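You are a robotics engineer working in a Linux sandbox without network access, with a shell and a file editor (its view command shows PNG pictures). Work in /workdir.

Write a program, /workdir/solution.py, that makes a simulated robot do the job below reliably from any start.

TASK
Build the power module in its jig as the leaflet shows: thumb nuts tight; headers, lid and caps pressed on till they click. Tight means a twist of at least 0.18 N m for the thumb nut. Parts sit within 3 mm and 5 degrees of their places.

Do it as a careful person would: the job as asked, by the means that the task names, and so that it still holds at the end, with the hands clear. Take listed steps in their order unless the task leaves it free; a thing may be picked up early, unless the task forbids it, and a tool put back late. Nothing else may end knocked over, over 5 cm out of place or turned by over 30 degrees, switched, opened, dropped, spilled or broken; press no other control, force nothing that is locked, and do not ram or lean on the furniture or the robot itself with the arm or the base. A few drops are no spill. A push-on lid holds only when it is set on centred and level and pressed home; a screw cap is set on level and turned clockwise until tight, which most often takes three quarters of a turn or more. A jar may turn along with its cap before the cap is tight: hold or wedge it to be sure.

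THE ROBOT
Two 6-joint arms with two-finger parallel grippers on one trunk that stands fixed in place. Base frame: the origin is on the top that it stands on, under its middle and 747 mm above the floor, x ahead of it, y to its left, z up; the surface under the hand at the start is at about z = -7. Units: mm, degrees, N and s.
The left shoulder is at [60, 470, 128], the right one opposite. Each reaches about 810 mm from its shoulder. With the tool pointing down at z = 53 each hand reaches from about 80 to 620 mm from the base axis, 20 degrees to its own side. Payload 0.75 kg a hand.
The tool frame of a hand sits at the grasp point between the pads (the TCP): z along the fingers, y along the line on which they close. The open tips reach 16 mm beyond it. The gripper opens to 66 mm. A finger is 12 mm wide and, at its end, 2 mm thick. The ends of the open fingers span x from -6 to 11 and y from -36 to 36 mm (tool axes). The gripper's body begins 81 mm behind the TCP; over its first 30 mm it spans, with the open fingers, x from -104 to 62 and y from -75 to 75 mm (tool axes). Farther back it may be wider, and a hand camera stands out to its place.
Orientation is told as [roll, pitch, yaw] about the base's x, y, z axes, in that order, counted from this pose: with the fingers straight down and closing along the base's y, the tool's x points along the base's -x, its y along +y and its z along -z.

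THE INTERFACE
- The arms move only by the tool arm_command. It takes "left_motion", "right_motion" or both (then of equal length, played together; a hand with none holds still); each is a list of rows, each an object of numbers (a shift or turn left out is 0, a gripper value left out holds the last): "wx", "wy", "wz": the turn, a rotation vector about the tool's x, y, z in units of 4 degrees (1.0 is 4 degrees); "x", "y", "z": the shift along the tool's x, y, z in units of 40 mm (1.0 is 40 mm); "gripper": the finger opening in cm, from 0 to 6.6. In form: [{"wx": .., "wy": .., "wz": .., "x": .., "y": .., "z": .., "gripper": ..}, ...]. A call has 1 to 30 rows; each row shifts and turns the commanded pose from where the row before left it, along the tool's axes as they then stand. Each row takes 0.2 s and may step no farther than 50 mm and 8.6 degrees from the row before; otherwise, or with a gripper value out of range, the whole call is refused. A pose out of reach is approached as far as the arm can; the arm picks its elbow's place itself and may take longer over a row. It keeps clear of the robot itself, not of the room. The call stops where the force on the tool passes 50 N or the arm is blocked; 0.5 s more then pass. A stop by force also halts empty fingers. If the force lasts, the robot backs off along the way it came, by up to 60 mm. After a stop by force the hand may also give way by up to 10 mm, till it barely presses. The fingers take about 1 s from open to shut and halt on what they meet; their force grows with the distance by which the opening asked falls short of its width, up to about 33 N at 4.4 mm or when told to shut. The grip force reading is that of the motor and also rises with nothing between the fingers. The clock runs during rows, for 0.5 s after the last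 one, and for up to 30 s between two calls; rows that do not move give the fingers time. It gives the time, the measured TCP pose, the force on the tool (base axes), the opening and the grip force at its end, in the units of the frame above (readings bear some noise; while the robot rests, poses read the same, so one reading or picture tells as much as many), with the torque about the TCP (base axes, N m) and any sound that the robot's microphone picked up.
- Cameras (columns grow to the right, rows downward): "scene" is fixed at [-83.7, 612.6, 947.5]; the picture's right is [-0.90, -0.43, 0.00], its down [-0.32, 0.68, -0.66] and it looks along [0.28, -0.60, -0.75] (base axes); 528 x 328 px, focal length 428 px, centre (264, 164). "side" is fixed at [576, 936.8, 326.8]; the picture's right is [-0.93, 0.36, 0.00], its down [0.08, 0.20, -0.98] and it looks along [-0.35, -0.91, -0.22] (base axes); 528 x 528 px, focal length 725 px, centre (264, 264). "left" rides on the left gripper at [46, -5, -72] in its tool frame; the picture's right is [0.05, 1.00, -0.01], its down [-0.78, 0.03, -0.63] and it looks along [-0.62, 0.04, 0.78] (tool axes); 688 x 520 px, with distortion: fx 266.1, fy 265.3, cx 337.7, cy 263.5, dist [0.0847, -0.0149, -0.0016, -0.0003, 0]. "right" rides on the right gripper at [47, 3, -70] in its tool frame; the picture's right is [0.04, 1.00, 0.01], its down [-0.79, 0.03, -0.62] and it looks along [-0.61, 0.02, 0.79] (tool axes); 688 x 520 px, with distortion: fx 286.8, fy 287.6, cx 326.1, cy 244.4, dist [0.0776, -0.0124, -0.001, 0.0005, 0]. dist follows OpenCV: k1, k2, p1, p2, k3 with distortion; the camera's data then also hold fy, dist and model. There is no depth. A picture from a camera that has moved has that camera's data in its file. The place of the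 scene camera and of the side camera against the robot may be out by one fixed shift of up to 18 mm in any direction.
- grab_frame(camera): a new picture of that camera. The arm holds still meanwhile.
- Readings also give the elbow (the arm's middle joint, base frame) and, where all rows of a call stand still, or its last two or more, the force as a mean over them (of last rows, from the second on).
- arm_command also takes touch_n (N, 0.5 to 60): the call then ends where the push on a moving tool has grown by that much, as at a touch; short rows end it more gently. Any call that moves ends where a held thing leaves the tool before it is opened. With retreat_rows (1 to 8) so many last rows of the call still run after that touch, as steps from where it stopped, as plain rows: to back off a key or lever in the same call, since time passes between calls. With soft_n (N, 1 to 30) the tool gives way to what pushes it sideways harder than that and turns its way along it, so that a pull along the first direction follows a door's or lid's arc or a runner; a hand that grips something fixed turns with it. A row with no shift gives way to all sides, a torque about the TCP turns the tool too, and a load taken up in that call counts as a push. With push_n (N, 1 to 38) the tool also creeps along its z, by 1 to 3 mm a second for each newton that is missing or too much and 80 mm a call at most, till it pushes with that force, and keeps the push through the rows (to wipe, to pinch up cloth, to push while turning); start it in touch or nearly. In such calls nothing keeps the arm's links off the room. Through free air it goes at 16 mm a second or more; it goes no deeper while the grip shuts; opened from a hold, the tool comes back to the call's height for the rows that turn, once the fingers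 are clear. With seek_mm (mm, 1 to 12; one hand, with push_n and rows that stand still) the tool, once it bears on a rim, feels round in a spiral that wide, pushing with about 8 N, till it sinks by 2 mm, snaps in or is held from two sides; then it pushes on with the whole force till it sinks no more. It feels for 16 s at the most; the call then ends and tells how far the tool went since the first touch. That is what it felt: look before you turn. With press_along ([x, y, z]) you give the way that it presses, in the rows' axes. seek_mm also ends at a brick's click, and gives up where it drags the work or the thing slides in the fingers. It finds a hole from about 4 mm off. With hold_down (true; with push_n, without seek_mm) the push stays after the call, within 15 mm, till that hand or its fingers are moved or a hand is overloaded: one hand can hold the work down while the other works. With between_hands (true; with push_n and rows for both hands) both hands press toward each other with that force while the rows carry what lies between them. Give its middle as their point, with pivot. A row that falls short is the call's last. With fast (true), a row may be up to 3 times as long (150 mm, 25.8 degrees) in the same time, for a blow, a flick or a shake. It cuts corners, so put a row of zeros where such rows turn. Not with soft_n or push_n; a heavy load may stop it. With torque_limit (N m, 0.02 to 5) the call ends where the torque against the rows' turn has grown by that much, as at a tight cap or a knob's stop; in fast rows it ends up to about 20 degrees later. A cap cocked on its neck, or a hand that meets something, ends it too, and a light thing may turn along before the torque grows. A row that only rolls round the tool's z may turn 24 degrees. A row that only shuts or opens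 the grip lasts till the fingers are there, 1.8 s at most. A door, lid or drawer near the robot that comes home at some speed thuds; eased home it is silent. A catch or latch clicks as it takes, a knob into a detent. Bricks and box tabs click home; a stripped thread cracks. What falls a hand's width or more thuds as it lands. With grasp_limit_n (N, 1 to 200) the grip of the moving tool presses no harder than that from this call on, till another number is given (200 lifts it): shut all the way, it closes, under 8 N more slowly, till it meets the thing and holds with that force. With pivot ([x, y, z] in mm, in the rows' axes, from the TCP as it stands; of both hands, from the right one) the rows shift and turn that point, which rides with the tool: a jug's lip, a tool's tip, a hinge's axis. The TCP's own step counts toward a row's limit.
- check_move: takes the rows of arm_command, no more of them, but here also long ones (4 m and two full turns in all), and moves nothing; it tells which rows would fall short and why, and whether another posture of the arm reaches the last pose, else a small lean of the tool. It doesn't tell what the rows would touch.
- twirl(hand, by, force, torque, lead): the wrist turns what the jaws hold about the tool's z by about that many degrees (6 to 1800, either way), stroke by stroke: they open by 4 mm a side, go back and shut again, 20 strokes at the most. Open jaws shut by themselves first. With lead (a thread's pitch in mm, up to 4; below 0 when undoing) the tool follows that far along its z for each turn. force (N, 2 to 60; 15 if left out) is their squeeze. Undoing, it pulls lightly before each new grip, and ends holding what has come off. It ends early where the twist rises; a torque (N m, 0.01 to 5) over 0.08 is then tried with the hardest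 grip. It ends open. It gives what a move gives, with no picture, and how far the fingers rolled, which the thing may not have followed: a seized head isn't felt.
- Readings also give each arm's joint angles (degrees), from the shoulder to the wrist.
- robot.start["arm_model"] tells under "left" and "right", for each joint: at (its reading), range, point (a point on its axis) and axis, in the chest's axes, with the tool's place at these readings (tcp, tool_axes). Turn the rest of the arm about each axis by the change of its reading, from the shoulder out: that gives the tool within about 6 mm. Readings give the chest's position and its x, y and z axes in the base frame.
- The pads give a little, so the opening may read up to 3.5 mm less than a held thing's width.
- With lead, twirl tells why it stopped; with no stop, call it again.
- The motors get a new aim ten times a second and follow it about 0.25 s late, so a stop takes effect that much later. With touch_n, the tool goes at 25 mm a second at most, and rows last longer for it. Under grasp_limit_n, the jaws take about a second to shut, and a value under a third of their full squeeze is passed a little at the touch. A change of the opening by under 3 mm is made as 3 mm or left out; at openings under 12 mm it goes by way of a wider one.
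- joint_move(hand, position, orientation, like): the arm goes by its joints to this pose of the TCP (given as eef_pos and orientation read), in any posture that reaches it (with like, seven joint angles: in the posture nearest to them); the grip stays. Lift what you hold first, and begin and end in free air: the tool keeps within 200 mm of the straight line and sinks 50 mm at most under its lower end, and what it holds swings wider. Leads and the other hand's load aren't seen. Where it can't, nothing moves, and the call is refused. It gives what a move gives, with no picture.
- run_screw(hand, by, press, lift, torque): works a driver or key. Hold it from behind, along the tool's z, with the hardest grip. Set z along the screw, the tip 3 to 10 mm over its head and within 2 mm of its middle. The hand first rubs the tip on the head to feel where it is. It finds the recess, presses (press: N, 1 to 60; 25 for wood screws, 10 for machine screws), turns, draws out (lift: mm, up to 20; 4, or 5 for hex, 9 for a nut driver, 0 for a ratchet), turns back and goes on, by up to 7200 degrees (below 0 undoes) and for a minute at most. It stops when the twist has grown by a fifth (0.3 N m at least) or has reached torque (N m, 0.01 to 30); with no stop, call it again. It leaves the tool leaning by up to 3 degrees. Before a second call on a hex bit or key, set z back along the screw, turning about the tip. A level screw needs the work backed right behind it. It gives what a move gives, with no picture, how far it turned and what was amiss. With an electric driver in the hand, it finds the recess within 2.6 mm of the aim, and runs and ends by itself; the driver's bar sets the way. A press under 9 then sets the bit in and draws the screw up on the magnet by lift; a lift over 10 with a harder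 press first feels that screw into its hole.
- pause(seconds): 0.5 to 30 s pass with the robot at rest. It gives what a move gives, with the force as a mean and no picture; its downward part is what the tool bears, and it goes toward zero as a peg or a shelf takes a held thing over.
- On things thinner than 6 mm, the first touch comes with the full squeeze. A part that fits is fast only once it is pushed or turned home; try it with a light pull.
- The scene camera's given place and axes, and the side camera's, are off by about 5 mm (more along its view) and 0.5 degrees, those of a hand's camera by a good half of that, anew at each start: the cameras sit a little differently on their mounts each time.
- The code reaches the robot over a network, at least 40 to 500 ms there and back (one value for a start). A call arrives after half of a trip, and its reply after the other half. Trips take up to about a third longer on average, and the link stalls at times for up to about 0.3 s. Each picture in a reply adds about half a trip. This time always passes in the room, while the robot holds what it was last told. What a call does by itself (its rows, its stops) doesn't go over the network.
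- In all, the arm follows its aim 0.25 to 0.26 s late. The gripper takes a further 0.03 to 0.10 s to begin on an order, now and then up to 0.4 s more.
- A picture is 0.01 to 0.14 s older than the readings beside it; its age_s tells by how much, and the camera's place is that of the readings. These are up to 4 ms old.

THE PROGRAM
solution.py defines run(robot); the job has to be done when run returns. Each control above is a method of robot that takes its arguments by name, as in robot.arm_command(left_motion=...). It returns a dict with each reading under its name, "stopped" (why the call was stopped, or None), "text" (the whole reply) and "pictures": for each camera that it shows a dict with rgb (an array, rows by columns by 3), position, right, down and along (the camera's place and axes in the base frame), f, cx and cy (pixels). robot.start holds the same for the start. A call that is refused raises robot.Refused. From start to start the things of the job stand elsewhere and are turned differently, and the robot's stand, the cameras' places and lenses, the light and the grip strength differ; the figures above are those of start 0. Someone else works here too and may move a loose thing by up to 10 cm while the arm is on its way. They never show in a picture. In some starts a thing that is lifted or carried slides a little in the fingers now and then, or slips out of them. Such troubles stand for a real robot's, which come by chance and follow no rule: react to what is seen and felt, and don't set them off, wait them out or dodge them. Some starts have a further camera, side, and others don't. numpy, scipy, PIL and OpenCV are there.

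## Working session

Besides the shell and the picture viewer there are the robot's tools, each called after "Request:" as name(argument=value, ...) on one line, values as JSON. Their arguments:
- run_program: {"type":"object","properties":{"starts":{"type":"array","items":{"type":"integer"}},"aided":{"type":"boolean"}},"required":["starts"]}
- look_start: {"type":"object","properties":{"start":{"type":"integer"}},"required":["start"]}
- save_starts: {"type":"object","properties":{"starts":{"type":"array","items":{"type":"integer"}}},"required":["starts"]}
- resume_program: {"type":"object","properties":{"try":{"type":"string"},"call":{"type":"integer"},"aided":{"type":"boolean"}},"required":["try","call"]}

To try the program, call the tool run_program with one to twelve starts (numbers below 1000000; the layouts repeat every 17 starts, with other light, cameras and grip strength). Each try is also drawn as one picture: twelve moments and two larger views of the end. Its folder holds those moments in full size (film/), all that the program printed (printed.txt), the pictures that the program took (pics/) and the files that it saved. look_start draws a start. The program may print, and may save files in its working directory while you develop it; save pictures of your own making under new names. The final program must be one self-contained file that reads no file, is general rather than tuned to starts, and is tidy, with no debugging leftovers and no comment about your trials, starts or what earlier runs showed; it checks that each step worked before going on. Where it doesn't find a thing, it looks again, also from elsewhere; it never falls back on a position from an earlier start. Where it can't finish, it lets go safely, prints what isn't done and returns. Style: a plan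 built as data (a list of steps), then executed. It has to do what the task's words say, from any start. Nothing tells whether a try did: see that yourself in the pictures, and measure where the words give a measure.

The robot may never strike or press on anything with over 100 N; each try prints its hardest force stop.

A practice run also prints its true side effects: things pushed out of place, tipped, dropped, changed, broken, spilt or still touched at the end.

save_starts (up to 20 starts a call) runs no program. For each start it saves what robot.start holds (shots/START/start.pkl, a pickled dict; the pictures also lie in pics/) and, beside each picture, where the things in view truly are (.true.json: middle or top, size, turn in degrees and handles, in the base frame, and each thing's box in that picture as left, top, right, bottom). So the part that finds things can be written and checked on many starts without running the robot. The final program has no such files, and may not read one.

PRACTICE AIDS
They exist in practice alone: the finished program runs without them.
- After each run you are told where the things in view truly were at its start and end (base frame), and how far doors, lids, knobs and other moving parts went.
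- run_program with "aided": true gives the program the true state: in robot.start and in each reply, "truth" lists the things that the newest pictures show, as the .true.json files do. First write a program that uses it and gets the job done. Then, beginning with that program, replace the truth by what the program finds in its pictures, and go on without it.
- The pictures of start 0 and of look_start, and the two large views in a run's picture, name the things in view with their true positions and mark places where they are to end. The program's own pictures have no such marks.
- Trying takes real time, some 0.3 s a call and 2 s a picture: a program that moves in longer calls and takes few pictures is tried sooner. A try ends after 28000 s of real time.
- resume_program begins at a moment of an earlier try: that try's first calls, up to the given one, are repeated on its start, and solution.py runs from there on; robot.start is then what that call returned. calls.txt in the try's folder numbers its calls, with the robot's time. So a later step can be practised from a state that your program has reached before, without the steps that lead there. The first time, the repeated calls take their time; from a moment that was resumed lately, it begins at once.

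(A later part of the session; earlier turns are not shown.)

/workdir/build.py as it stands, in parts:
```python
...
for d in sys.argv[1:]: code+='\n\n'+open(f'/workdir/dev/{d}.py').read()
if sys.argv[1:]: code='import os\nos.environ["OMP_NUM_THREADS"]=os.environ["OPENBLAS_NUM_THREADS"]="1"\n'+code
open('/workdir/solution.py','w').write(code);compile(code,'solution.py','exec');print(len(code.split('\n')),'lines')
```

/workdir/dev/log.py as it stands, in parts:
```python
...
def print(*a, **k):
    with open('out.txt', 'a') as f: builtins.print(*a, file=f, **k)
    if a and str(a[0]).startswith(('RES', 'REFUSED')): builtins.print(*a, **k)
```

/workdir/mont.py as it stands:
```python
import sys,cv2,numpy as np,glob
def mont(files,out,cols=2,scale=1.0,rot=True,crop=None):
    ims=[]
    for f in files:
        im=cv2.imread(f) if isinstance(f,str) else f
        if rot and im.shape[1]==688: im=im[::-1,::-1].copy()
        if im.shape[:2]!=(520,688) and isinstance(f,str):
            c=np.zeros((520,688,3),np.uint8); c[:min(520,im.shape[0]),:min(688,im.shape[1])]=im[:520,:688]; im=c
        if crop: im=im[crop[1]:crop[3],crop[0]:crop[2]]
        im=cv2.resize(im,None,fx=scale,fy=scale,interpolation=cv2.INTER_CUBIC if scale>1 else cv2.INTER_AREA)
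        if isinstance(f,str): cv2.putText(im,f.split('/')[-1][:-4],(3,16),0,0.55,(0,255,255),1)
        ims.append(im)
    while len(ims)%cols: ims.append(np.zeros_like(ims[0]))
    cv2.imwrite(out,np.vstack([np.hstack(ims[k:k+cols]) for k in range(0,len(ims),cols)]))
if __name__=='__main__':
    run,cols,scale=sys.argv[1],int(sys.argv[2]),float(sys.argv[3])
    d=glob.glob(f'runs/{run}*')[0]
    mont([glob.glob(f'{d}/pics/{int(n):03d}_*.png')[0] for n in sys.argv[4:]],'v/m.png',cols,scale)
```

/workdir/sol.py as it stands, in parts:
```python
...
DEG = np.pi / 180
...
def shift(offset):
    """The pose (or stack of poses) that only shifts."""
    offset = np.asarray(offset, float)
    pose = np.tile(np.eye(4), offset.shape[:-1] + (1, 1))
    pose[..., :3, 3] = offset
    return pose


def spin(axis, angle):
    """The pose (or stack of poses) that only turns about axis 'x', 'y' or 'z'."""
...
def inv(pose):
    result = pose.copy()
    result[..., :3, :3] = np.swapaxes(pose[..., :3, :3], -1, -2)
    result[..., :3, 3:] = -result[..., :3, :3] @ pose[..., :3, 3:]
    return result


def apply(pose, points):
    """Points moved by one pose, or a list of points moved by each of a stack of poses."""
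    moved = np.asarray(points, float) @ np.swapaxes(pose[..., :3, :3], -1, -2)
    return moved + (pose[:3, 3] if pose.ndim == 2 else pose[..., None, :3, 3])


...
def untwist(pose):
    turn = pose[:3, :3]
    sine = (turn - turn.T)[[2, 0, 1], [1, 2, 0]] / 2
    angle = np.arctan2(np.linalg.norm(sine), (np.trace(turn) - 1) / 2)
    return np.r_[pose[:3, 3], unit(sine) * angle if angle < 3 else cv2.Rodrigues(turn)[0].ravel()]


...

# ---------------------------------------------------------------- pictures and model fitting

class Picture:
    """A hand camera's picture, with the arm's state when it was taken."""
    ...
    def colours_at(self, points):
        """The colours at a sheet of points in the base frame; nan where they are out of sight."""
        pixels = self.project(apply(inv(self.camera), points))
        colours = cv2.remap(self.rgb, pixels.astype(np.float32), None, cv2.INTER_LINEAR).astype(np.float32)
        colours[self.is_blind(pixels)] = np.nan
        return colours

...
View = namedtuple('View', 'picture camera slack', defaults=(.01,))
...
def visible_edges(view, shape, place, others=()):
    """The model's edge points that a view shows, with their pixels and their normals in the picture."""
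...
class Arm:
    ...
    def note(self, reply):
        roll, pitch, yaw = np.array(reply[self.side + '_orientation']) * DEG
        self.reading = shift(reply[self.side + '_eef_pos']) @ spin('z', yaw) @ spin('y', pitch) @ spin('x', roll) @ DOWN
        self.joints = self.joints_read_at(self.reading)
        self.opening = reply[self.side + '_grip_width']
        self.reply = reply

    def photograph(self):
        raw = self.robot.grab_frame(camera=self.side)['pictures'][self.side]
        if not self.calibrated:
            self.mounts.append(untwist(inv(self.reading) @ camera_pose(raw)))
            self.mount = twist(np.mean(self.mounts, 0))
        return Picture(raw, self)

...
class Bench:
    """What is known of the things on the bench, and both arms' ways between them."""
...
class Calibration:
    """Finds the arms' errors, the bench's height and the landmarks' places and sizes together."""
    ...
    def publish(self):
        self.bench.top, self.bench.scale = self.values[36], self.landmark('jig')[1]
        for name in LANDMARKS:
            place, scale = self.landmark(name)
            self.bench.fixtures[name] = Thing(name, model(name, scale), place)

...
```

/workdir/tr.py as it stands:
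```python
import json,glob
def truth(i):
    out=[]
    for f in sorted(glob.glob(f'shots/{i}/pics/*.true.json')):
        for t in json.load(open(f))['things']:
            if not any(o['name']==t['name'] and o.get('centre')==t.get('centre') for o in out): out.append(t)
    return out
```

Request:
run_program(starts=[2,3,4,5,6,7,8,9,10,11,12,13])

```text
start 2: the program ran to its end; ended at 154 s after 85 calls; force stops 0; side effects: none; picture: runs/009_start2/film.png
truly, at the start (base frame, mm): copper base plate middle [204.0, 302.0, 13.0], turned -59.0 degrees; module housing middle [325.0, 399.0, 16.0], turned 126.0 degrees; chip substrate middle [414.0, -22.0, 16.0], turned -87.0 degrees; chip substrate middle [547.0, -179.0, 16.0], turned 105.0 degrees; chip substrate middle [465.0, -180.0, 22.0], turned -23.0 degrees; thumb nut middle [326.0, -198.0, 17.0], turned -81.0 degrees; thumb nut middle [169.0, -34.0, 11.0], turned -98.0 degrees; blue signal header middle [444.0, -84.0, 6.0], turned 31.0 degrees; green signal header middle [170.0, 42.0, 1.0], turned 96.0 degrees; yellow signal header middle [557.0, -254.0, 1.0], turned 0.0 degrees; module lid middle [367.0, 114.0, 5.0], turned 57.0 degrees; terminal cap middle [358.0, 24.0, 5.0], turned -130.0 degrees; terminal cap middle [149.0, -230.0, 5.0], turned 113.0 degrees; terminal cap middle [475.0, -330.0, 5.0], turned 106.0 degrees; leaflet middle [551.0, 116.0, 130.0], turned -78.0 degrees
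truly, at the end (base frame, mm): copper base plate middle [204.0, 302.0, 13.0], turned -59.0 degrees; module housing middle [325.0, 399.0, 16.0], turned 126.0 degrees; chip substrate middle [414.0, -22.0, 16.0], turned -87.0 degrees; chip substrate middle [547.0, -179.0, 16.0], turned 105.0 degrees; chip substrate middle [465.0, -180.0, 22.0], turned -23.0 degrees; thumb nut middle [326.0, -198.0, 17.0], turned -81.0 degrees; thumb nut middle [169.0, -34.0, 11.0], turned -98.0 degrees; blue signal header middle [444.0, -84.0, 6.0], turned 31.0 degrees; green signal header middle [170.0, 42.0, 1.0], turned 96.0 degrees; yellow signal header middle [557.0, -254.0, 1.0], turned 0.0 degrees; module lid middle [367.0, 114.0, 5.0], turned 57.0 degrees; terminal cap middle [358.0, 24.0, 5.0], turned -130.0 degrees; terminal cap middle [149.0, -230.0, 5.0], turned 113.0 degrees; terminal cap middle [475.0, -330.0, 5.0], turned 106.0 degrees; leaflet middle [551.0, 116.0, 130.0], turned -78.0 degrees
RES top -3.01 s 0.9974(0.0006) [251.26  35.75] -77.3 [-270.22   55.23   -0.02   94.97] [269.72  45.22   0.02  99.65] cpu 6 clock 153.3

start 3: the program ran to its end; ended at 151 s after 87 calls; force stops 0; side effects: none; picture: runs/009_start3/film.png
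truly, at the start (base frame, mm): copper base plate middle [196.0, 255.0, 11.0], turned -101.0 degrees; module housing middle [320.0, -9.0, 10.0], turned -77.0 degrees; chip substrate middle [254.0, -418.0, 13.0], turned -142.0 degrees; chip substrate middle [437.0, -267.0, 18.0], turned -34.0 degrees; chip substrate middle [217.0, -249.0, 19.0], turned 105.0 degrees; thumb nut middle [409.0, -53.0, 8.0], turned 37.0 degrees; thumb nut middle [325.0, -360.0, 14.0], turned 2.0 degrees; blue signal header middle [137.0, -251.0, -1.0], turned 52.0 degrees; green signal header middle [389.0, -445.0, -1.0], turned -108.0 degrees; yellow signal header middle [292.0, -177.0, 4.0], turned 22.0 degrees; module lid middle [341.0, 230.0, 10.0], turned -129.0 degrees; terminal cap middle [417.0, -354.0, 8.0], turned 72.0 degrees; terminal cap middle [28.0, -281.0, 2.0], turned -152.0 degrees; terminal cap middle [58.0, -89.0, 2.0], turned 160.0 degrees
truly, at the end (base frame, mm): copper base plate middle [196.0, 255.0, 11.0], turned -101.0 degrees; module housing middle [320.0, -9.0, 10.0], turned -77.0 degrees; chip substrate middle [254.0, -418.0, 13.0], turned -142.0 degrees; chip substrate middle [437.0, -267.0, 18.0], turned -34.0 degrees; chip substrate middle [217.0, -249.0, 19.0], turned 105.0 degrees; thumb nut middle [409.0, -53.0, 8.0], turned 37.0 degrees; thumb nut middle [325.0, -360.0, 14.0], turned 2.0 degrees; blue signal header middle [137.0, -251.0, -1.0], turned 52.0 degrees; yellow signal header middle [292.0, -177.0, 4.0], turned 22.0 degrees; module lid middle [341.0, 230.0, 10.0], turned -129.0 degrees; terminal cap middle [417.0, -354.0, 8.0], turned 72.0 degrees; terminal cap middle [28.0, -281.0, 2.0], turned -152.0 degrees; terminal cap middle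 [58.0, -89.0, 2.0], turned 160.0 degrees; leaflet middle [593.0, -58.0, 128.0], turned -90.0 degrees
RES top -5.29 s 0.9749(0.0006) [253.64 -13.87] -89.3 [-270.45   54.88    0.01   95.1 ] [269.39  45.27   0.01  97.58] cpu 6 clock 151.1

start 4: the program ran to its end; ended at 166 s after 87 calls; force stops 0; side effects: none; picture: runs/009_start4/film.png
truly, at the start (base frame, mm): copper base plate middle [102.0, 271.0, 15.0], turned -87.0 degrees; module housing middle [229.0, 348.0, 19.0], turned -170.0 degrees; chip substrate middle [339.0, -22.0, 16.0], turned 151.0 degrees; chip substrate middle [517.0, -250.0, 16.0], turned 173.0 degrees; chip substrate middle [346.0, -332.0, 22.0], turned 9.0 degrees; thumb nut middle [85.0, -280.0, 12.0], turned 73.0 degrees; thumb nut middle [313.0, -432.0, 12.0], turned -101.0 degrees; blue signal header middle [120.0, -63.0, 3.0], turned -102.0 degrees; green signal header middle [54.0, -152.0, 3.0], turned -108.0 degrees; yellow signal header middle [196.0, -177.0, 8.0], turned -148.0 degrees; module lid middle [287.0, 81.0, 11.0], turned -154.0 degrees; terminal cap middle [465.0, -267.0, 6.0], turned 157.0 degrees; terminal cap middle [326.0, -142.0, 12.0], turned -61.0 degrees; terminal cap middle [468.0, -209.0, 6.0], turned 134.0 degrees; leaflet middle [482.0, 98.0, 132.0], turned -79.0 degrees
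truly, at the end (base frame, mm): copper base plate middle [102.0, 271.0, 15.0], turned -87.0 degrees; module housing middle [229.0, 348.0, 19.0], turned -170.0 degrees; chip substrate middle [339.0, -22.0, 16.0], turned 151.0 degrees; chip substrate middle [517.0, -250.0, 16.0], turned 173.0 degrees; chip substrate middle [346.0, -332.0, 22.0], turned 9.0 degrees; thumb nut middle [85.0, -280.0, 12.0], turned 73.0 degrees; thumb nut middle [313.0, -432.0, 12.0], turned -101.0 degrees; blue signal header middle [120.0, -63.0, 3.0], turned -102.0 degrees; green signal header middle [54.0, -152.0, 3.0], turned -108.0 degrees; yellow signal header middle [196.0, -177.0, 8.0], turned -148.0 degrees; module lid middle [287.0, 81.0, 11.0], turned -154.0 degrees; terminal cap middle [465.0, -267.0, 6.0], turned 157.0 degrees; terminal cap middle [326.0, -142.0, 12.0], turned -61.0 degrees; terminal cap middle [468.0, -209.0, 6.0], turned 134.0 degrees; leaflet middle [482.0, 98.0, 132.0], turned -79.0 degrees
RES top -0.87 s 0.9426(0.0007) [205.86  17.95] -76.2 [-269.88   54.92    0.03   95.1 ] [269.72  45.26   0.02  94.18] cpu 6 clock 165.5

start 5: the program ran to its end; ended at 145 s after 86 calls; force stops 0; side effects: none; picture: runs/009_start5/film.png
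truly, at the start (base frame, mm): copper base plate middle [153.0, 259.0, 14.0], turned -79.0 degrees; module housing middle [266.0, 357.0, 12.0], turned 10.0 degrees; chip substrate middle [446.0, -242.0, 22.0], turned -97.0 degrees; chip substrate middle [213.0, -151.0, 16.0], turned -168.0 degrees; chip substrate middle [456.0, -385.0, 16.0], turned 132.0 degrees; thumb nut middle [311.0, -292.0, 17.0], turned 18.0 degrees; thumb nut middle [357.0, -449.0, 11.0], turned 97.0 degrees; blue signal header middle [182.0, -405.0, 2.0], turned 121.0 degrees; yellow signal header middle [500.0, -218.0, 7.0], turned 67.0 degrees; green signal header middle [221.0, -90.0, 2.0], turned 21.0 degrees; module lid middle [269.0, 125.0, 5.0], turned -165.0 degrees; terminal cap middle [365.0, -8.0, 5.0], turned 79.0 degrees; terminal cap middle [433.0, 38.0, 5.0], turned 34.0 degrees; terminal cap middle [426.0, -11.0, 5.0], turned 50.0 degrees; leaflet middle [588.0, 68.0, 131.0], turned -79.0 degrees
truly, at the end (base frame, mm): copper base plate middle [153.0, 259.0, 14.0], turned -79.0 degrees; module housing middle [266.0, 357.0, 12.0], turned 10.0 degrees; chip substrate middle [446.0, -242.0, 22.0], turned -97.0 degrees; chip substrate middle [213.0, -151.0, 16.0], turned -168.0 degrees; chip substrate middle [456.0, -385.0, 16.0], turned 132.0 degrees; thumb nut middle [311.0, -292.0, 17.0], turned 18.0 degrees; thumb nut middle [357.0, -449.0, 11.0], turned 97.0 degrees; blue signal header middle [182.0, -405.0, 2.0], turned 121.0 degrees; yellow signal header middle [500.0, -218.0, 7.0], turned 67.0 degrees; green signal header middle [221.0, -90.0, 2.0], turned 21.0 degrees; module lid middle [269.0, 125.0, 5.0], turned -165.0 degrees; terminal cap middle [365.0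, -8.0, 5.0], turned 79.0 degrees; terminal cap middle [433.0, 38.0, 5.0], turned 34.0 degrees; terminal cap middle [426.0, -11.0, 5.0], turned 50.0 degrees; leaflet middle [588.0, 68.0, 131.0], turned -79.0 degrees
RES top -2.12 s 0.9841(0.0006) [267.91 -15.16] -75.3 [-269.95   54.62    0.01   94.97] [255.51  62.29   0.02  84.89] cpu 5 clock 145.2

start 6: the program ran to its end; ended at 141 s after 85 calls; force stops 0; side effects: none; picture: runs/009_start6/film.png
truly, at the start (base frame, mm): copper base plate middle [235.0, 263.0, 9.0], turned -84.0 degrees; module housing middle [398.0, 97.0, 0.0], turned -133.0 degrees; chip substrate middle [273.0, -333.0, 16.0], turned 147.0 degrees; chip substrate middle [142.0, -331.0, 10.0], turned 158.0 degrees; chip substrate middle [561.0, -256.0, 10.0], turned -43.0 degrees; thumb nut middle [505.0, -250.0, 5.0], turned 12.0 degrees; thumb nut middle [373.0, -148.0, 11.0], turned 105.0 degrees; blue signal header middle [422.0, -432.0, -3.0], turned -96.0 degrees; green signal header middle [431.0, -389.0, -3.0], turned -18.0 degrees; yellow signal header middle [138.0, -150.0, -3.0], turned -61.0 degrees; module lid middle [316.0, 267.0, 7.0], turned 110.0 degrees; terminal cap middle [148.0, -45.0, 0.0], turned -67.0 degrees; terminal cap middle [394.0, -73.0, 0.0], turned -25.0 degrees; terminal cap middle [392.0, -255.0, 5.0], turned 12.0 degrees; leaflet middle [598.0, 23.0, 126.0], turned -84.0 degrees
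truly, at the end (base frame, mm): copper base plate middle [235.0, 263.0, 9.0], turned -84.0 degrees; module housing middle [398.0, 97.0, 0.0], turned -133.0 degrees; chip substrate middle [273.0, -333.0, 16.0], turned 147.0 degrees; chip substrate middle [142.0, -331.0, 10.0], turned 158.0 degrees; chip substrate middle [561.0, -256.0, 10.0], turned -43.0 degrees; thumb nut middle [505.0, -250.0, 5.0], turned 12.0 degrees; thumb nut middle [373.0, -148.0, 11.0], turned 105.0 degrees; blue signal header middle [422.0, -432.0, -3.0], turned -96.0 degrees; green signal header middle [431.0, -389.0, -3.0], turned -18.0 degrees; yellow signal header middle [138.0, -150.0, -3.0], turned -61.0 degrees; module lid middle [316.0, 267.0, 7.0], turned 110.0 degrees; terminal cap middle [148.0, -45.0, 0.0], turned -67.0 degrees; terminal cap middle [394.0, -73.0, 0.0], turned -25.0 degrees; terminal cap middle [392.0, -255.0, 5.0], turned 12.0 degrees; leaflet middle [598.0, 23.0, 126.0], turned -84.0 degrees
RES top -8.01 s 0.9365(0.0008) [276.81  17.61] -85.4 [-270.71   54.7    -0.02   95.48] [269.2   44.13  -0.    94.02] cpu 5 clock 140.7

start 7: the program ran to its end; ended at 176 s after 86 calls; force stops 0; side effects: none; picture: runs/009_start7/film.png
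truly, at the start (base frame, mm): copper base plate middle [209.0, 337.0, 11.0], turned -85.0 degrees; module housing middle [296.0, 280.0, 14.0], turned -79.0 degrees; chip substrate middle [362.0, 110.0, 12.0], turned -98.0 degrees; chip substrate middle [278.0, -189.0, 18.0], turned 52.0 degrees; chip substrate middle [265.0, -253.0, 18.0], turned 174.0 degrees; thumb nut middle [446.0, -130.0, 13.0], turned -76.0 degrees; thumb nut middle [390.0, -17.0, 7.0], turned 94.0 degrees; blue signal header middle [203.0, 31.0, -1.0], turned 118.0 degrees; green signal header middle [285.0, -87.0, -1.0], turned 149.0 degrees; yellow signal header middle [336.0, -370.0, -1.0], turned 142.0 degrees; module lid middle [363.0, 424.0, 8.0], turned -156.0 degrees; terminal cap middle [573.0, -105.0, 2.0], turned 162.0 degrees; terminal cap middle [217.0, -35.0, 2.0], turned -64.0 degrees; terminal cap middle [415.0, -229.0, 7.0], turned -178.0 degrees; leaflet middle [585.0, 136.0, 128.0], turned -84.0 degrees
truly, at the end (base frame, mm): copper base plate middle [209.0, 337.0, 11.0], turned -85.0 degrees; module housing middle [296.0, 280.0, 14.0], turned -79.0 degrees; chip substrate middle [362.0, 110.0, 12.0], turned -98.0 degrees; chip substrate middle [278.0, -189.0, 18.0], turned 52.0 degrees; chip substrate middle [265.0, -253.0, 18.0], turned 174.0 degrees; thumb nut middle [446.0, -130.0, 13.0], turned -76.0 degrees; thumb nut middle [390.0, -17.0, 7.0], turned 94.0 degrees; blue signal header middle [203.0, 31.0, -1.0], turned 118.0 degrees; green signal header middle [285.0, -87.0, -1.0], turned 149.0 degrees; yellow signal header middle [336.0, -370.0, -1.0], turned 142.0 degrees; module lid middle [363.0, 424.0, 8.0], turned -156.0 degrees; terminal cap middle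 [573.0, -105.0, 2.0], turned 162.0 degrees; terminal cap middle [217.0, -35.0, 2.0], turned -64.0 degrees; terminal cap middle [415.0, -229.0, 7.0], turned -178.0 degrees; leaflet middle [585.0, 136.0, 128.0], turned -84.0 degrees
RES top -5.68 s 0.9451(0.0006) [286.01  64.01] -83.6 [-270.18   54.83   -0.01   95.1 ] [269.79  45.06   0.06  94.07] cpu 6 clock 174.9

start 8: the program ran to its end; ended at 149 s after 86 calls; force stops 0; side effects: none; picture: runs/009_start8/film.png
truly, at the start (base frame, mm): copper base plate middle [287.0, 339.0, 15.0], turned -96.0 degrees; module housing middle [448.0, 405.0, 15.0], turned -53.0 degrees; chip substrate middle [367.0, -36.0, 17.0], turned 70.0 degrees; chip substrate middle [292.0, -307.0, 23.0], turned -90.0 degrees; chip substrate middle [536.0, -197.0, 17.0], turned 9.0 degrees; thumb nut middle [384.0, -226.0, 18.0], turned 46.0 degrees; thumb nut middle [374.0, 68.0, 12.0], turned 98.0 degrees; green signal header middle [255.0, -382.0, 3.0], turned -138.0 degrees; yellow signal header middle [145.0, -227.0, 3.0], turned 119.0 degrees; module lid middle [258.0, 183.0, 14.0], turned 82.0 degrees; terminal cap middle [370.0, 15.0, 6.0], turned 51.0 degrees; terminal cap middle [437.0, -41.0, 6.0], turned 153.0 degrees; terminal cap middle [167.0, 30.0, 6.0], turned -145.0 degrees; leaflet middle [594.0, 76.0, 131.0], turned -95.0 degrees
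truly, at the end (base frame, mm): copper base plate middle [287.0, 339.0, 15.0], turned -96.0 degrees; module housing middle [448.0, 405.0, 15.0], turned -53.0 degrees; chip substrate middle [367.0, -36.0, 17.0], turned 70.0 degrees; chip substrate middle [292.0, -307.0, 23.0], turned -90.0 degrees; chip substrate middle [536.0, -197.0, 17.0], turned 9.0 degrees; thumb nut middle [384.0, -226.0, 18.0], turned 46.0 degrees; thumb nut middle [374.0, 68.0, 12.0], turned 98.0 degrees; yellow signal header middle [145.0, -227.0, 3.0], turned 119.0 degrees; module lid middle [258.0, 183.0, 14.0], turned 82.0 degrees; terminal cap middle [370.0, 15.0, 6.0], turned 51.0 degrees; terminal cap middle [437.0, -41.0, 6.0], turned 153.0 degrees; terminal cap middle [167.0, 30.0, 6.0], turned -145.0 degrees; leaflet middle [594.0, 76.0, 131.0], turned -95.0 degrees
RES top -1.10 s 0.9829(0.0007) [290.87  66.08] -96.7 [-270.46   54.65   -0.01   95.46] [269.8   45.51  -0.03  98.32] cpu 6 clock 149.2

start 9: the program ran to its end; ended at 155 s after 88 calls; force stops 0; side effects: none; picture: runs/009_start9/film.png
truly, at the start (base frame, mm): copper base plate middle [191.0, 296.0, 7.0], turned -69.0 degrees; module housing middle [416.0, -7.0, -1.0], turned -107.0 degrees; chip substrate middle [329.0, -297.0, 15.0], turned -171.0 degrees; chip substrate middle [260.0, -196.0, 15.0], turned -36.0 degrees; chip substrate middle [325.0, -232.0, 15.0], turned 62.0 degrees; thumb nut middle [407.0, 121.0, 4.0], turned 49.0 degrees; thumb nut middle [248.0, -332.0, 10.0], turned 72.0 degrees; blue signal header middle [477.0, -108.0, -5.0], turned -3.0 degrees; green signal header middle [519.0, -179.0, -5.0], turned 163.0 degrees; yellow signal header middle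 [136.0, -244.0, -5.0], turned -32.0 degrees; module lid middle [116.0, 88.0, -1.0], turned 153.0 degrees; terminal cap middle [213.0, -190.0, 0.0], turned -76.0 degrees; terminal cap middle [411.0, -284.0, 4.0], turned -22.0 degrees; terminal cap middle [445.0, -320.0, 4.0], turned -21.0 degrees
truly, at the end (base frame, mm): copper base plate middle [191.0, 296.0, 7.0], turned -69.0 degrees; module housing middle [416.0, -7.0, -1.0], turned -107.0 degrees; chip substrate middle [329.0, -297.0, 15.0], turned -171.0 degrees; chip substrate middle [260.0, -196.0, 15.0], turned -36.0 degrees; chip substrate middle [325.0, -232.0, 15.0], turned 62.0 degrees; thumb nut middle [407.0, 121.0, 4.0], turned 49.0 degrees; thumb nut middle [248.0, -332.0, 10.0], turned 72.0 degrees; blue signal header middle [477.0, -108.0, -5.0], turned -3.0 degrees; green signal header middle [519.0, -179.0, -5.0], turned 163.0 degrees; yellow signal header middle [136.0, -244.0, -5.0], turned -32.0 degrees; module lid middle [116.0, 88.0, -1.0], turned 153.0 degrees; terminal cap middle [213.0, -190.0, 0.0], turned -76.0 degrees; terminal cap middle [411.0, -284.0, 4.0], turned -22.0 degrees; terminal cap middle [445.0, -320.0, 4.0], turned -21.0 degrees; leaflet middle [579.0, 111.0, 124.0], turned -82.0 degrees
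RES top -8.13 s 0.9528(0.0006) [271.54  23.51] -83.4 [-270.52   54.78    0.     95.19] [269.68  45.44   0.04  95.29] cpu 6 clock 155.1

start 10: the program ran to its end; ended at 177 s after 85 calls; force stops 0; side effects: none; picture: runs/009_start10/film.png
truly, at the start (base frame, mm): copper base plate middle [321.0, 318.0, 13.0], turned -96.0 degrees; module housing middle [233.0, 277.0, 9.0], turned -98.0 degrees; chip substrate middle [391.0, -228.0, 19.0], turned -50.0 degrees; chip substrate middle [122.0, -13.0, 14.0], turned 34.0 degrees; chip substrate middle [228.0, -373.0, 14.0], turned 26.0 degrees; thumb nut middle [230.0, -200.0, 15.0], turned -86.0 degrees; thumb nut middle [531.0, -304.0, 9.0], turned 150.0 degrees; blue signal header middle [473.0, -76.0, 0.0], turned -118.0 degrees; green signal header middle [358.0, -372.0, 0.0], turned -105.0 degrees; yellow signal header middle [231.0, -142.0, 6.0], turned 25.0 degrees; module lid middle [415.0, 58.0, 4.0], turned 61.0 degrees; terminal cap middle [153.0, -117.0, 3.0], turned 177.0 degrees; terminal cap middle [414.0, -63.0, 3.0], turned 132.0 degrees; terminal cap middle [525.0, -255.0, 3.0], turned -15.0 degrees; leaflet middle [623.0, 15.0, 129.0], turned -100.0 degrees
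truly, at the end (base frame, mm): copper base plate middle [321.0, 318.0, 13.0], turned -96.0 degrees; module housing middle [233.0, 277.0, 9.0], turned -98.0 degrees; chip substrate middle [391.0, -228.0, 19.0], turned -50.0 degrees; chip substrate middle [122.0, -13.0, 14.0], turned 34.0 degrees; chip substrate middle [228.0, -373.0, 14.0], turned 26.0 degrees; thumb nut middle [230.0, -200.0, 15.0], turned -86.0 degrees; thumb nut middle [531.0, -304.0, 9.0], turned 150.0 degrees; blue signal header middle [473.0, -76.0, 0.0], turned -118.0 degrees; green signal header middle [358.0, -372.0, 0.0], turned -105.0 degrees; yellow signal header middle [231.0, -142.0, 6.0], turned 25.0 degrees; module lid middle [415.0, 58.0, 4.0], turned 61.0 degrees; terminal cap middle [153.0, -117.0, 3.0], turned 177.0 degrees; terminal cap middle [414.0, -63.0, 3.0], turned 132.0 degrees; terminal cap middle [525.0, -255.0, 3.0], turned -15.0 degrees; leaflet middle [623.0, 15.0, 129.0], turned -100.0 degrees
RES top -3.42 s 0.9279(0.0006) [281.55  55.36] -98.8 [-270.57   55.1     0.02   95.11] [269.88  45.14  -0.03  92.54] cpu 5 clock 175.9

start 11: the program ran to its end; ended at 108 s after 75 calls; force stops 0; side effects: none; picture: runs/009_start11/film.png
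truly, at the start (base frame, mm): copper base plate middle [84.0, 260.0, 10.0], turned -68.0 degrees; module housing middle [21.0, 187.0, 5.0], turned 126.0 degrees; chip substrate middle [328.0, -45.0, 12.0], turned 4.0 degrees; chip substrate middle [141.0, -131.0, 12.0], turned -119.0 degrees; chip substrate middle [389.0, -210.0, 18.0], turned -76.0 degrees; thumb nut middle [69.0, -183.0, 7.0], turned 17.0 degrees; thumb nut middle [308.0, 131.0, 7.0], turned 29.0 degrees; blue signal header middle [141.0, -262.0, -2.0], turned 44.0 degrees; yellow signal header middle [330.0, -343.0, 3.0], turned -133.0 degrees; green signal header middle [100.0, -268.0, -2.0], turned -5.0 degrees; module lid middle [324.0, 22.0, 2.0], turned 18.0 degrees; terminal cap middle [354.0, -94.0, 1.0], turned 21.0 degrees; terminal cap middle [311.0, -124.0, 1.0], turned 46.0 degrees; terminal cap middle [387.0, -49.0, 1.0], turned 13.0 degrees; leaflet middle [500.0, 50.0, 127.0], turned -79.0 degrees
truly, at the end (base frame, mm): copper base plate middle [84.0, 260.0, 10.0], turned -68.0 degrees; module housing middle [21.0, 187.0, 5.0], turned 126.0 degrees; chip substrate middle [328.0, -45.0, 12.0], turned 4.0 degrees; chip substrate middle [141.0, -131.0, 12.0], turned -119.0 degrees; chip substrate middle [389.0, -210.0, 18.0], turned -76.0 degrees; thumb nut middle [69.0, -183.0, 7.0], turned 17.0 degrees; thumb nut middle [308.0, 131.0, 7.0], turned 29.0 degrees; blue signal header middle [141.0, -262.0, -2.0], turned 44.0 degrees; yellow signal header middle [330.0, -343.0, 3.0], turned -133.0 degrees; green signal header middle [100.0, -268.0, -2.0], turned -5.0 degrees; module lid middle [324.0, 22.0, 2.0], turned 18.0 degrees; terminal cap middle [354.0, -94.0, 1.0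], turned 21.0 degrees; terminal cap middle [311.0, -124.0, 1.0], turned 46.0 degrees; terminal cap middle [387.0, -49.0, 1.0], turned 13.0 degrees; leaflet middle [515.0, 54.0, 127.0], turned -77.0 degrees
RES top 7.81 s 0.9825(0.0116) [418.78 -32.14] 106.4 [-308.46   89.54   -9.56   96.  ] [180.62  82.54  -1.04  70.51] cpu 6 clock 107.6

start 12: the program ran to its end; ended at 162 s after 86 calls; force stops 0; side effects: none; picture: runs/009_start12/film.png
truly, at the start (base frame, mm): copper base plate middle [220.0, 260.0, 9.0], turned -75.0 degrees; module housing middle [280.0, 131.0, 5.0], turned -173.0 degrees; chip substrate middle [233.0, -414.0, 12.0], turned -22.0 degrees; chip substrate middle [413.0, -6.0, 12.0], turned -39.0 degrees; chip substrate middle [389.0, -290.0, 17.0], turned 21.0 degrees; thumb nut middle [522.0, -412.0, 6.0], turned 114.0 degrees; thumb nut middle [297.0, -405.0, 6.0], turned 62.0 degrees; blue signal header middle [208.0, -55.0, -3.0], turned -61.0 degrees; green signal header middle [282.0, -317.0, 3.0], turned -138.0 degrees; yellow signal header middle [482.0, -18.0, -3.0], turned -174.0 degrees; module lid middle [449.0, 340.0, 4.0], turned -40.0 degrees; terminal cap middle [476.0, 39.0, 0.0], turned 23.0 degrees; terminal cap middle [213.0, -1.0, 0.0], turned -13.0 degrees; terminal cap middle [379.0, -240.0, 6.0], turned 22.0 degrees; leaflet middle [611.0, 1.0, 126.0], turned -81.0 degrees
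truly, at the end (base frame, mm): copper base plate middle [220.0, 260.0, 9.0], turned -75.0 degrees; module housing middle [280.0, 131.0, 5.0], turned -173.0 degrees; chip substrate middle [233.0, -414.0, 12.0], turned -22.0 degrees; chip substrate middle [413.0, -6.0, 12.0], turned -39.0 degrees; chip substrate middle [389.0, -290.0, 17.0], turned 21.0 degrees; thumb nut middle [522.0, -412.0, 6.0], turned 114.0 degrees; thumb nut middle [297.0, -405.0, 6.0], turned 62.0 degrees; blue signal header middle [208.0, -55.0, -3.0], turned -61.0 degrees; green signal header middle [282.0, -317.0, 3.0], turned -138.0 degrees; yellow signal header middle [482.0, -18.0, -3.0], turned -174.0 degrees; module lid middle [449.0, 340.0, 4.0], turned -40.0 degrees; terminal cap middle [476.0, 39.0, 0.0], turned 23.0 degrees; terminal cap middle [213.0, -1.0, 0.0], turned -13.0 degrees; terminal cap middle [379.0, -240.0, 6.0], turned 22.0 degrees; leaflet middle [611.0, 1.0, 126.0], turned -81.0 degrees
RES top -6.42 s 0.9882(0.0007) [305.31 -16.78] -80.6 [-269.72   55.07    0.05   94.84] [269.62  44.97   0.01  98.65] cpu 6 clock 161.3

start 13: the program ran to its end; ended at 154 s after 86 calls; force stops 0; side effects: none; picture: runs/009_start13/film.png
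truly, at the start (base frame, mm): copper base plate middle [247.0, 354.0, 11.0], turned -101.0 degrees; module housing middle [332.0, 164.0, 6.0], turned -102.0 degrees; chip substrate middle [198.0, -124.0, 19.0], turned -35.0 degrees; chip substrate middle [271.0, -315.0, 17.0], turned -72.0 degrees; chip substrate middle [54.0, -162.0, 13.0], turned 85.0 degrees; thumb nut middle [404.0, 19.0, 8.0], turned -108.0 degrees; thumb nut middle [217.0, -213.0, 14.0], turned -57.0 degrees; blue signal header middle [370.0, -287.0, 5.0], turned -47.0 degrees; green signal header middle [340.0, -166.0, 5.0], turned 73.0 degrees; yellow signal header middle [347.0, -92.0, 5.0], turned 152.0 degrees; module lid middle [402.0, 419.0, 7.0], turned 71.0 degrees; terminal cap middle [162.0, -159.0, 8.0], turned 176.0 degrees; terminal cap middle [440.0, -181.0, 2.0], turned -119.0 degrees; terminal cap middle [106.0, -110.0, 2.0], turned 5.0 degrees; leaflet middle [572.0, 56.0, 128.0], turned -90.0 degrees
truly, at the end (base frame, mm): copper base plate middle [247.0, 354.0, 11.0], turned -101.0 degrees; module housing middle [332.0, 164.0, 6.0], turned -102.0 degrees; chip substrate middle [198.0, -124.0, 19.0], turned -35.0 degrees; chip substrate middle [271.0, -315.0, 17.0], turned -72.0 degrees; chip substrate middle [54.0, -162.0, 13.0], turned 85.0 degrees; thumb nut middle [404.0, 19.0, 8.0], turned -108.0 degrees; thumb nut middle [217.0, -213.0, 14.0], turned -57.0 degrees; blue signal header middle [370.0, -287.0, 5.0], turned -47.0 degrees; green signal header middle [340.0, -166.0, 5.0], turned 73.0 degrees; yellow signal header middle [347.0, -92.0, 5.0], turned 152.0 degrees; module lid middle [402.0, 419.0, 7.0], turned 71.0 degrees; terminal cap middle [162.0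, -159.0, 8.0], turned 176.0 degrees; terminal cap middle [440.0, -181.0, 2.0], turned -119.0 degrees; terminal cap middle [106.0, -110.0, 2.0], turned 5.0 degrees; leaflet middle [572.0, 56.0, 128.0], turned -90.0 degrees
RES top -5.79 s 0.9987(0.0007) [242.86  82.01] -92.8 [-270.48   54.92    0.02   95.05] [269.94  45.23   0.01  99.57] cpu 6 clock 153.4
```

```bash
cd /workdir; cat > off.py <<'E'
"""offline helpers: replay of logged runs"""
import os
os.environ["OMP_NUM_THREADS"]=os.environ["OPENBLAS_NUM_THREADS"]="1"
from sol import *
import sol,pickle,glob,time,sys
from mont import mont
np.set_printoptions(precision=2,suppress=True,linewidth=220)
U6=np.array([1,1,1,DEG,DEG,DEG])
def calls(d):
    f=open(d+'/calls.pkl','rb');L=[]
    while 1:
        try: L.append(pickle.load(f))
        except Exception: return L
class Fake:
    class Refused(Exception): pass
    def __init__(s,d): s.d=d;s.L=calls(d);s.start=s.L[0][2];s.n=0
    def frame(s,n):
        r=s.L[n][2];c=s.L[n][1]['camera'];return {**r,'pictures':{c:{**r['pictures'][c],'rgb':cv2.imread(f'{s.d}/pics/{n:03d}_{c}.png')[...,::-1]}}}
    def grab_frame(s,camera): s.n+=1;return s.frame(s.n)
def pic_at(rb,b,n):
    arm=[a for a in b.arms if a.side==rb.L[n][1]['camera']][0]
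    arm.note([r for _,_,r in rb.L[:n] if 'left_eef_pos' in r][-1]);p=Picture(rb.frame(n)['pictures'][arm.side],arm);p.n=n;return p
def survey_dir(i): return [d for d in sorted(glob.glob(f'runs/0[01]?_start{i}')) if os.path.exists(d+'/cal.pkl')][-1]
def load(i,cal='cal2.pkl'):
    d=survey_dir(i);rb=Fake(d);b=Bench(rb);c=Calibration(b);v,m=pickle.load(open(f'{d}/{cal}','rb'))
    for k,a in enumerate(b.arms): a.mount=m[k];a.errors=v[18*k:][:18];a.calibrated=True
    c.values=v[:len(c.values)].copy();c.publish()
    return b,c,[pic_at(rb,b,n) for n,(name,kw,r) in enumerate(rb.L) if name=='grab_frame']
def sheet(T,x0,x1,y0,y1,step):
    x,y=np.meshgrid(np.arange(x0,x1,step),np.arange(y1,y0,-step));return apply(T,np.dstack([x,y,0*x]))
def draw(p,items,k=2,camera=None,others=()):
    im=cv2.resize(p.rgb[...,::-1],None,fx=k,fy=k,interpolation=cv2.INTER_CUBIC);allp=[]
    for sh,T in items:
        for u in visible_edges(View(p,p.camera if camera is None else camera),sh,T,others)[1]:
            allp.append(u*k);cv2.circle(im,tuple(np.rint(((u+.5)*k-.5)*16).astype(int)),14,(255,0,255),-1,cv2.LINE_AA,4)
    return im,np.array(allp)
def crop(p,items,size=260,camera=None,others=(),text='',pad=.62):
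    u=draw(p,items,1,camera,others)[1]
    if not len(u): return np.zeros((size,size,3),np.uint8)
    c=(u.min(0)+u.max(0))/2;r=np.ptp(u,axis=0).max()*pad+3;k=int(np.ceil(size/2/r))
    im=cv2.resize(cv2.getRectSubPix(draw(p,items,k,camera,others)[0],(int(2*r*k),)*2,tuple(c*k)),(size,size),interpolation=cv2.INTER_AREA)[::-1,::-1].copy()
    cv2.putText(im,text,(3,14),0,.45,(0,255,255));return im
E
grep 'jig?' runs/009_start11/out.txt; cat > a1.py <<'E'
from off import *
from tr import truth
ims=[]
for i in (0,1,2,4,5,6,7,10):
    b,c,P=load(i,'cal.pkl');t=truth(i);print(i,round(b.scale,4),[(x['name'][-5:],x['size']) for x in {x['name'][-5:]:x for x in t}.values()])
    l=[x for x in t if x['name']=='leaflet'][0];T=shift([*l['centre'][:2],b.top])@spin('z',l['yaw']*DEG)@shift([0,-96,0]);print('   ',untwist(inv(b.fixtures['jig'].place)@T)/U6)
    ims.append(np.nan_to_num(P[-1].colours_at(sheet(T@spin('x',63*DEG),-230,230,-20,310,1)))[...,::-1].astype(np.uint8))
ims.append(cv2.resize(cv2.imread('runs/009_start11/pics/006_left.png')[::-1,::-1],(460,330)))
mont(ims,'v/m.png',3,1.2,False)
E
python3 a1.py
```

```text
jig? [414.68 -30.46   6.  ] 0.45 226
jig? [439.06 -75.77   6.  ] 0.49 252
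jig? [429.69 102.46   6.  ] 0.51 33
jig? [449.92 -25.23   6.  ] 0.6 241
jig? [439.84 151.07   6.  ] 0.27 175
jig? [ 468.5  -130.07    6.  ] 0.68 207
jig? [449.24 109.     6.  ] 0.52 61[ WARN:0@0.068] global loadsave.cpp:275 findDecoder imread_('runs/008_start0/pics/007_left.png'): can't open/read file: check file path/integrity
Traceback (most recent call last):
  File "/workdir/a1.py", line 5, in <module>
    b,c,P=load(i,'cal.pkl');t=truth(i);print(i,round(b.scale,4),[(x['name'][-5:],x['size']) for x in {x['name'][-5:]:x for x in t}.values()])
          ~~~~^^^^^^^^^^^^^
  File "/workdir/off.py", line 28, in load
    return b,c,[pic_at(rb,b,n) for n,(name,kw,r) in enumerate(rb.L) if name=='grab_frame']
                ~~~~~~^^^^^^^^
  File "/workdir/off.py", line 22, in pic_at
    arm.note([r for _,_,r in rb.L[:n] if 'left_eef_pos' in r][-1]);p=Picture(rb.frame(n)['pictures'][arm.side],arm);p.n=n;return p
                                                                             ~~~~~~~~^^^
  File "/workdir/off.py", line 18, in frame
    r=s.L[n][2];c=s.L[n][1]['camera'];return {**r,'pictures':{c:{**r['pictures'][c],'rgb':cv2.imread(f'{s.d}/pics/{n:03d}_{c}.png')[...,::-1]}}}
                                                                                          ~~~~~~~~~~~~~~~~~~~~~~~~~~~~~~~~~~~~~~~~~^^^^^^^^^^
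TypeError: 'NoneType' object is not subscriptable
```

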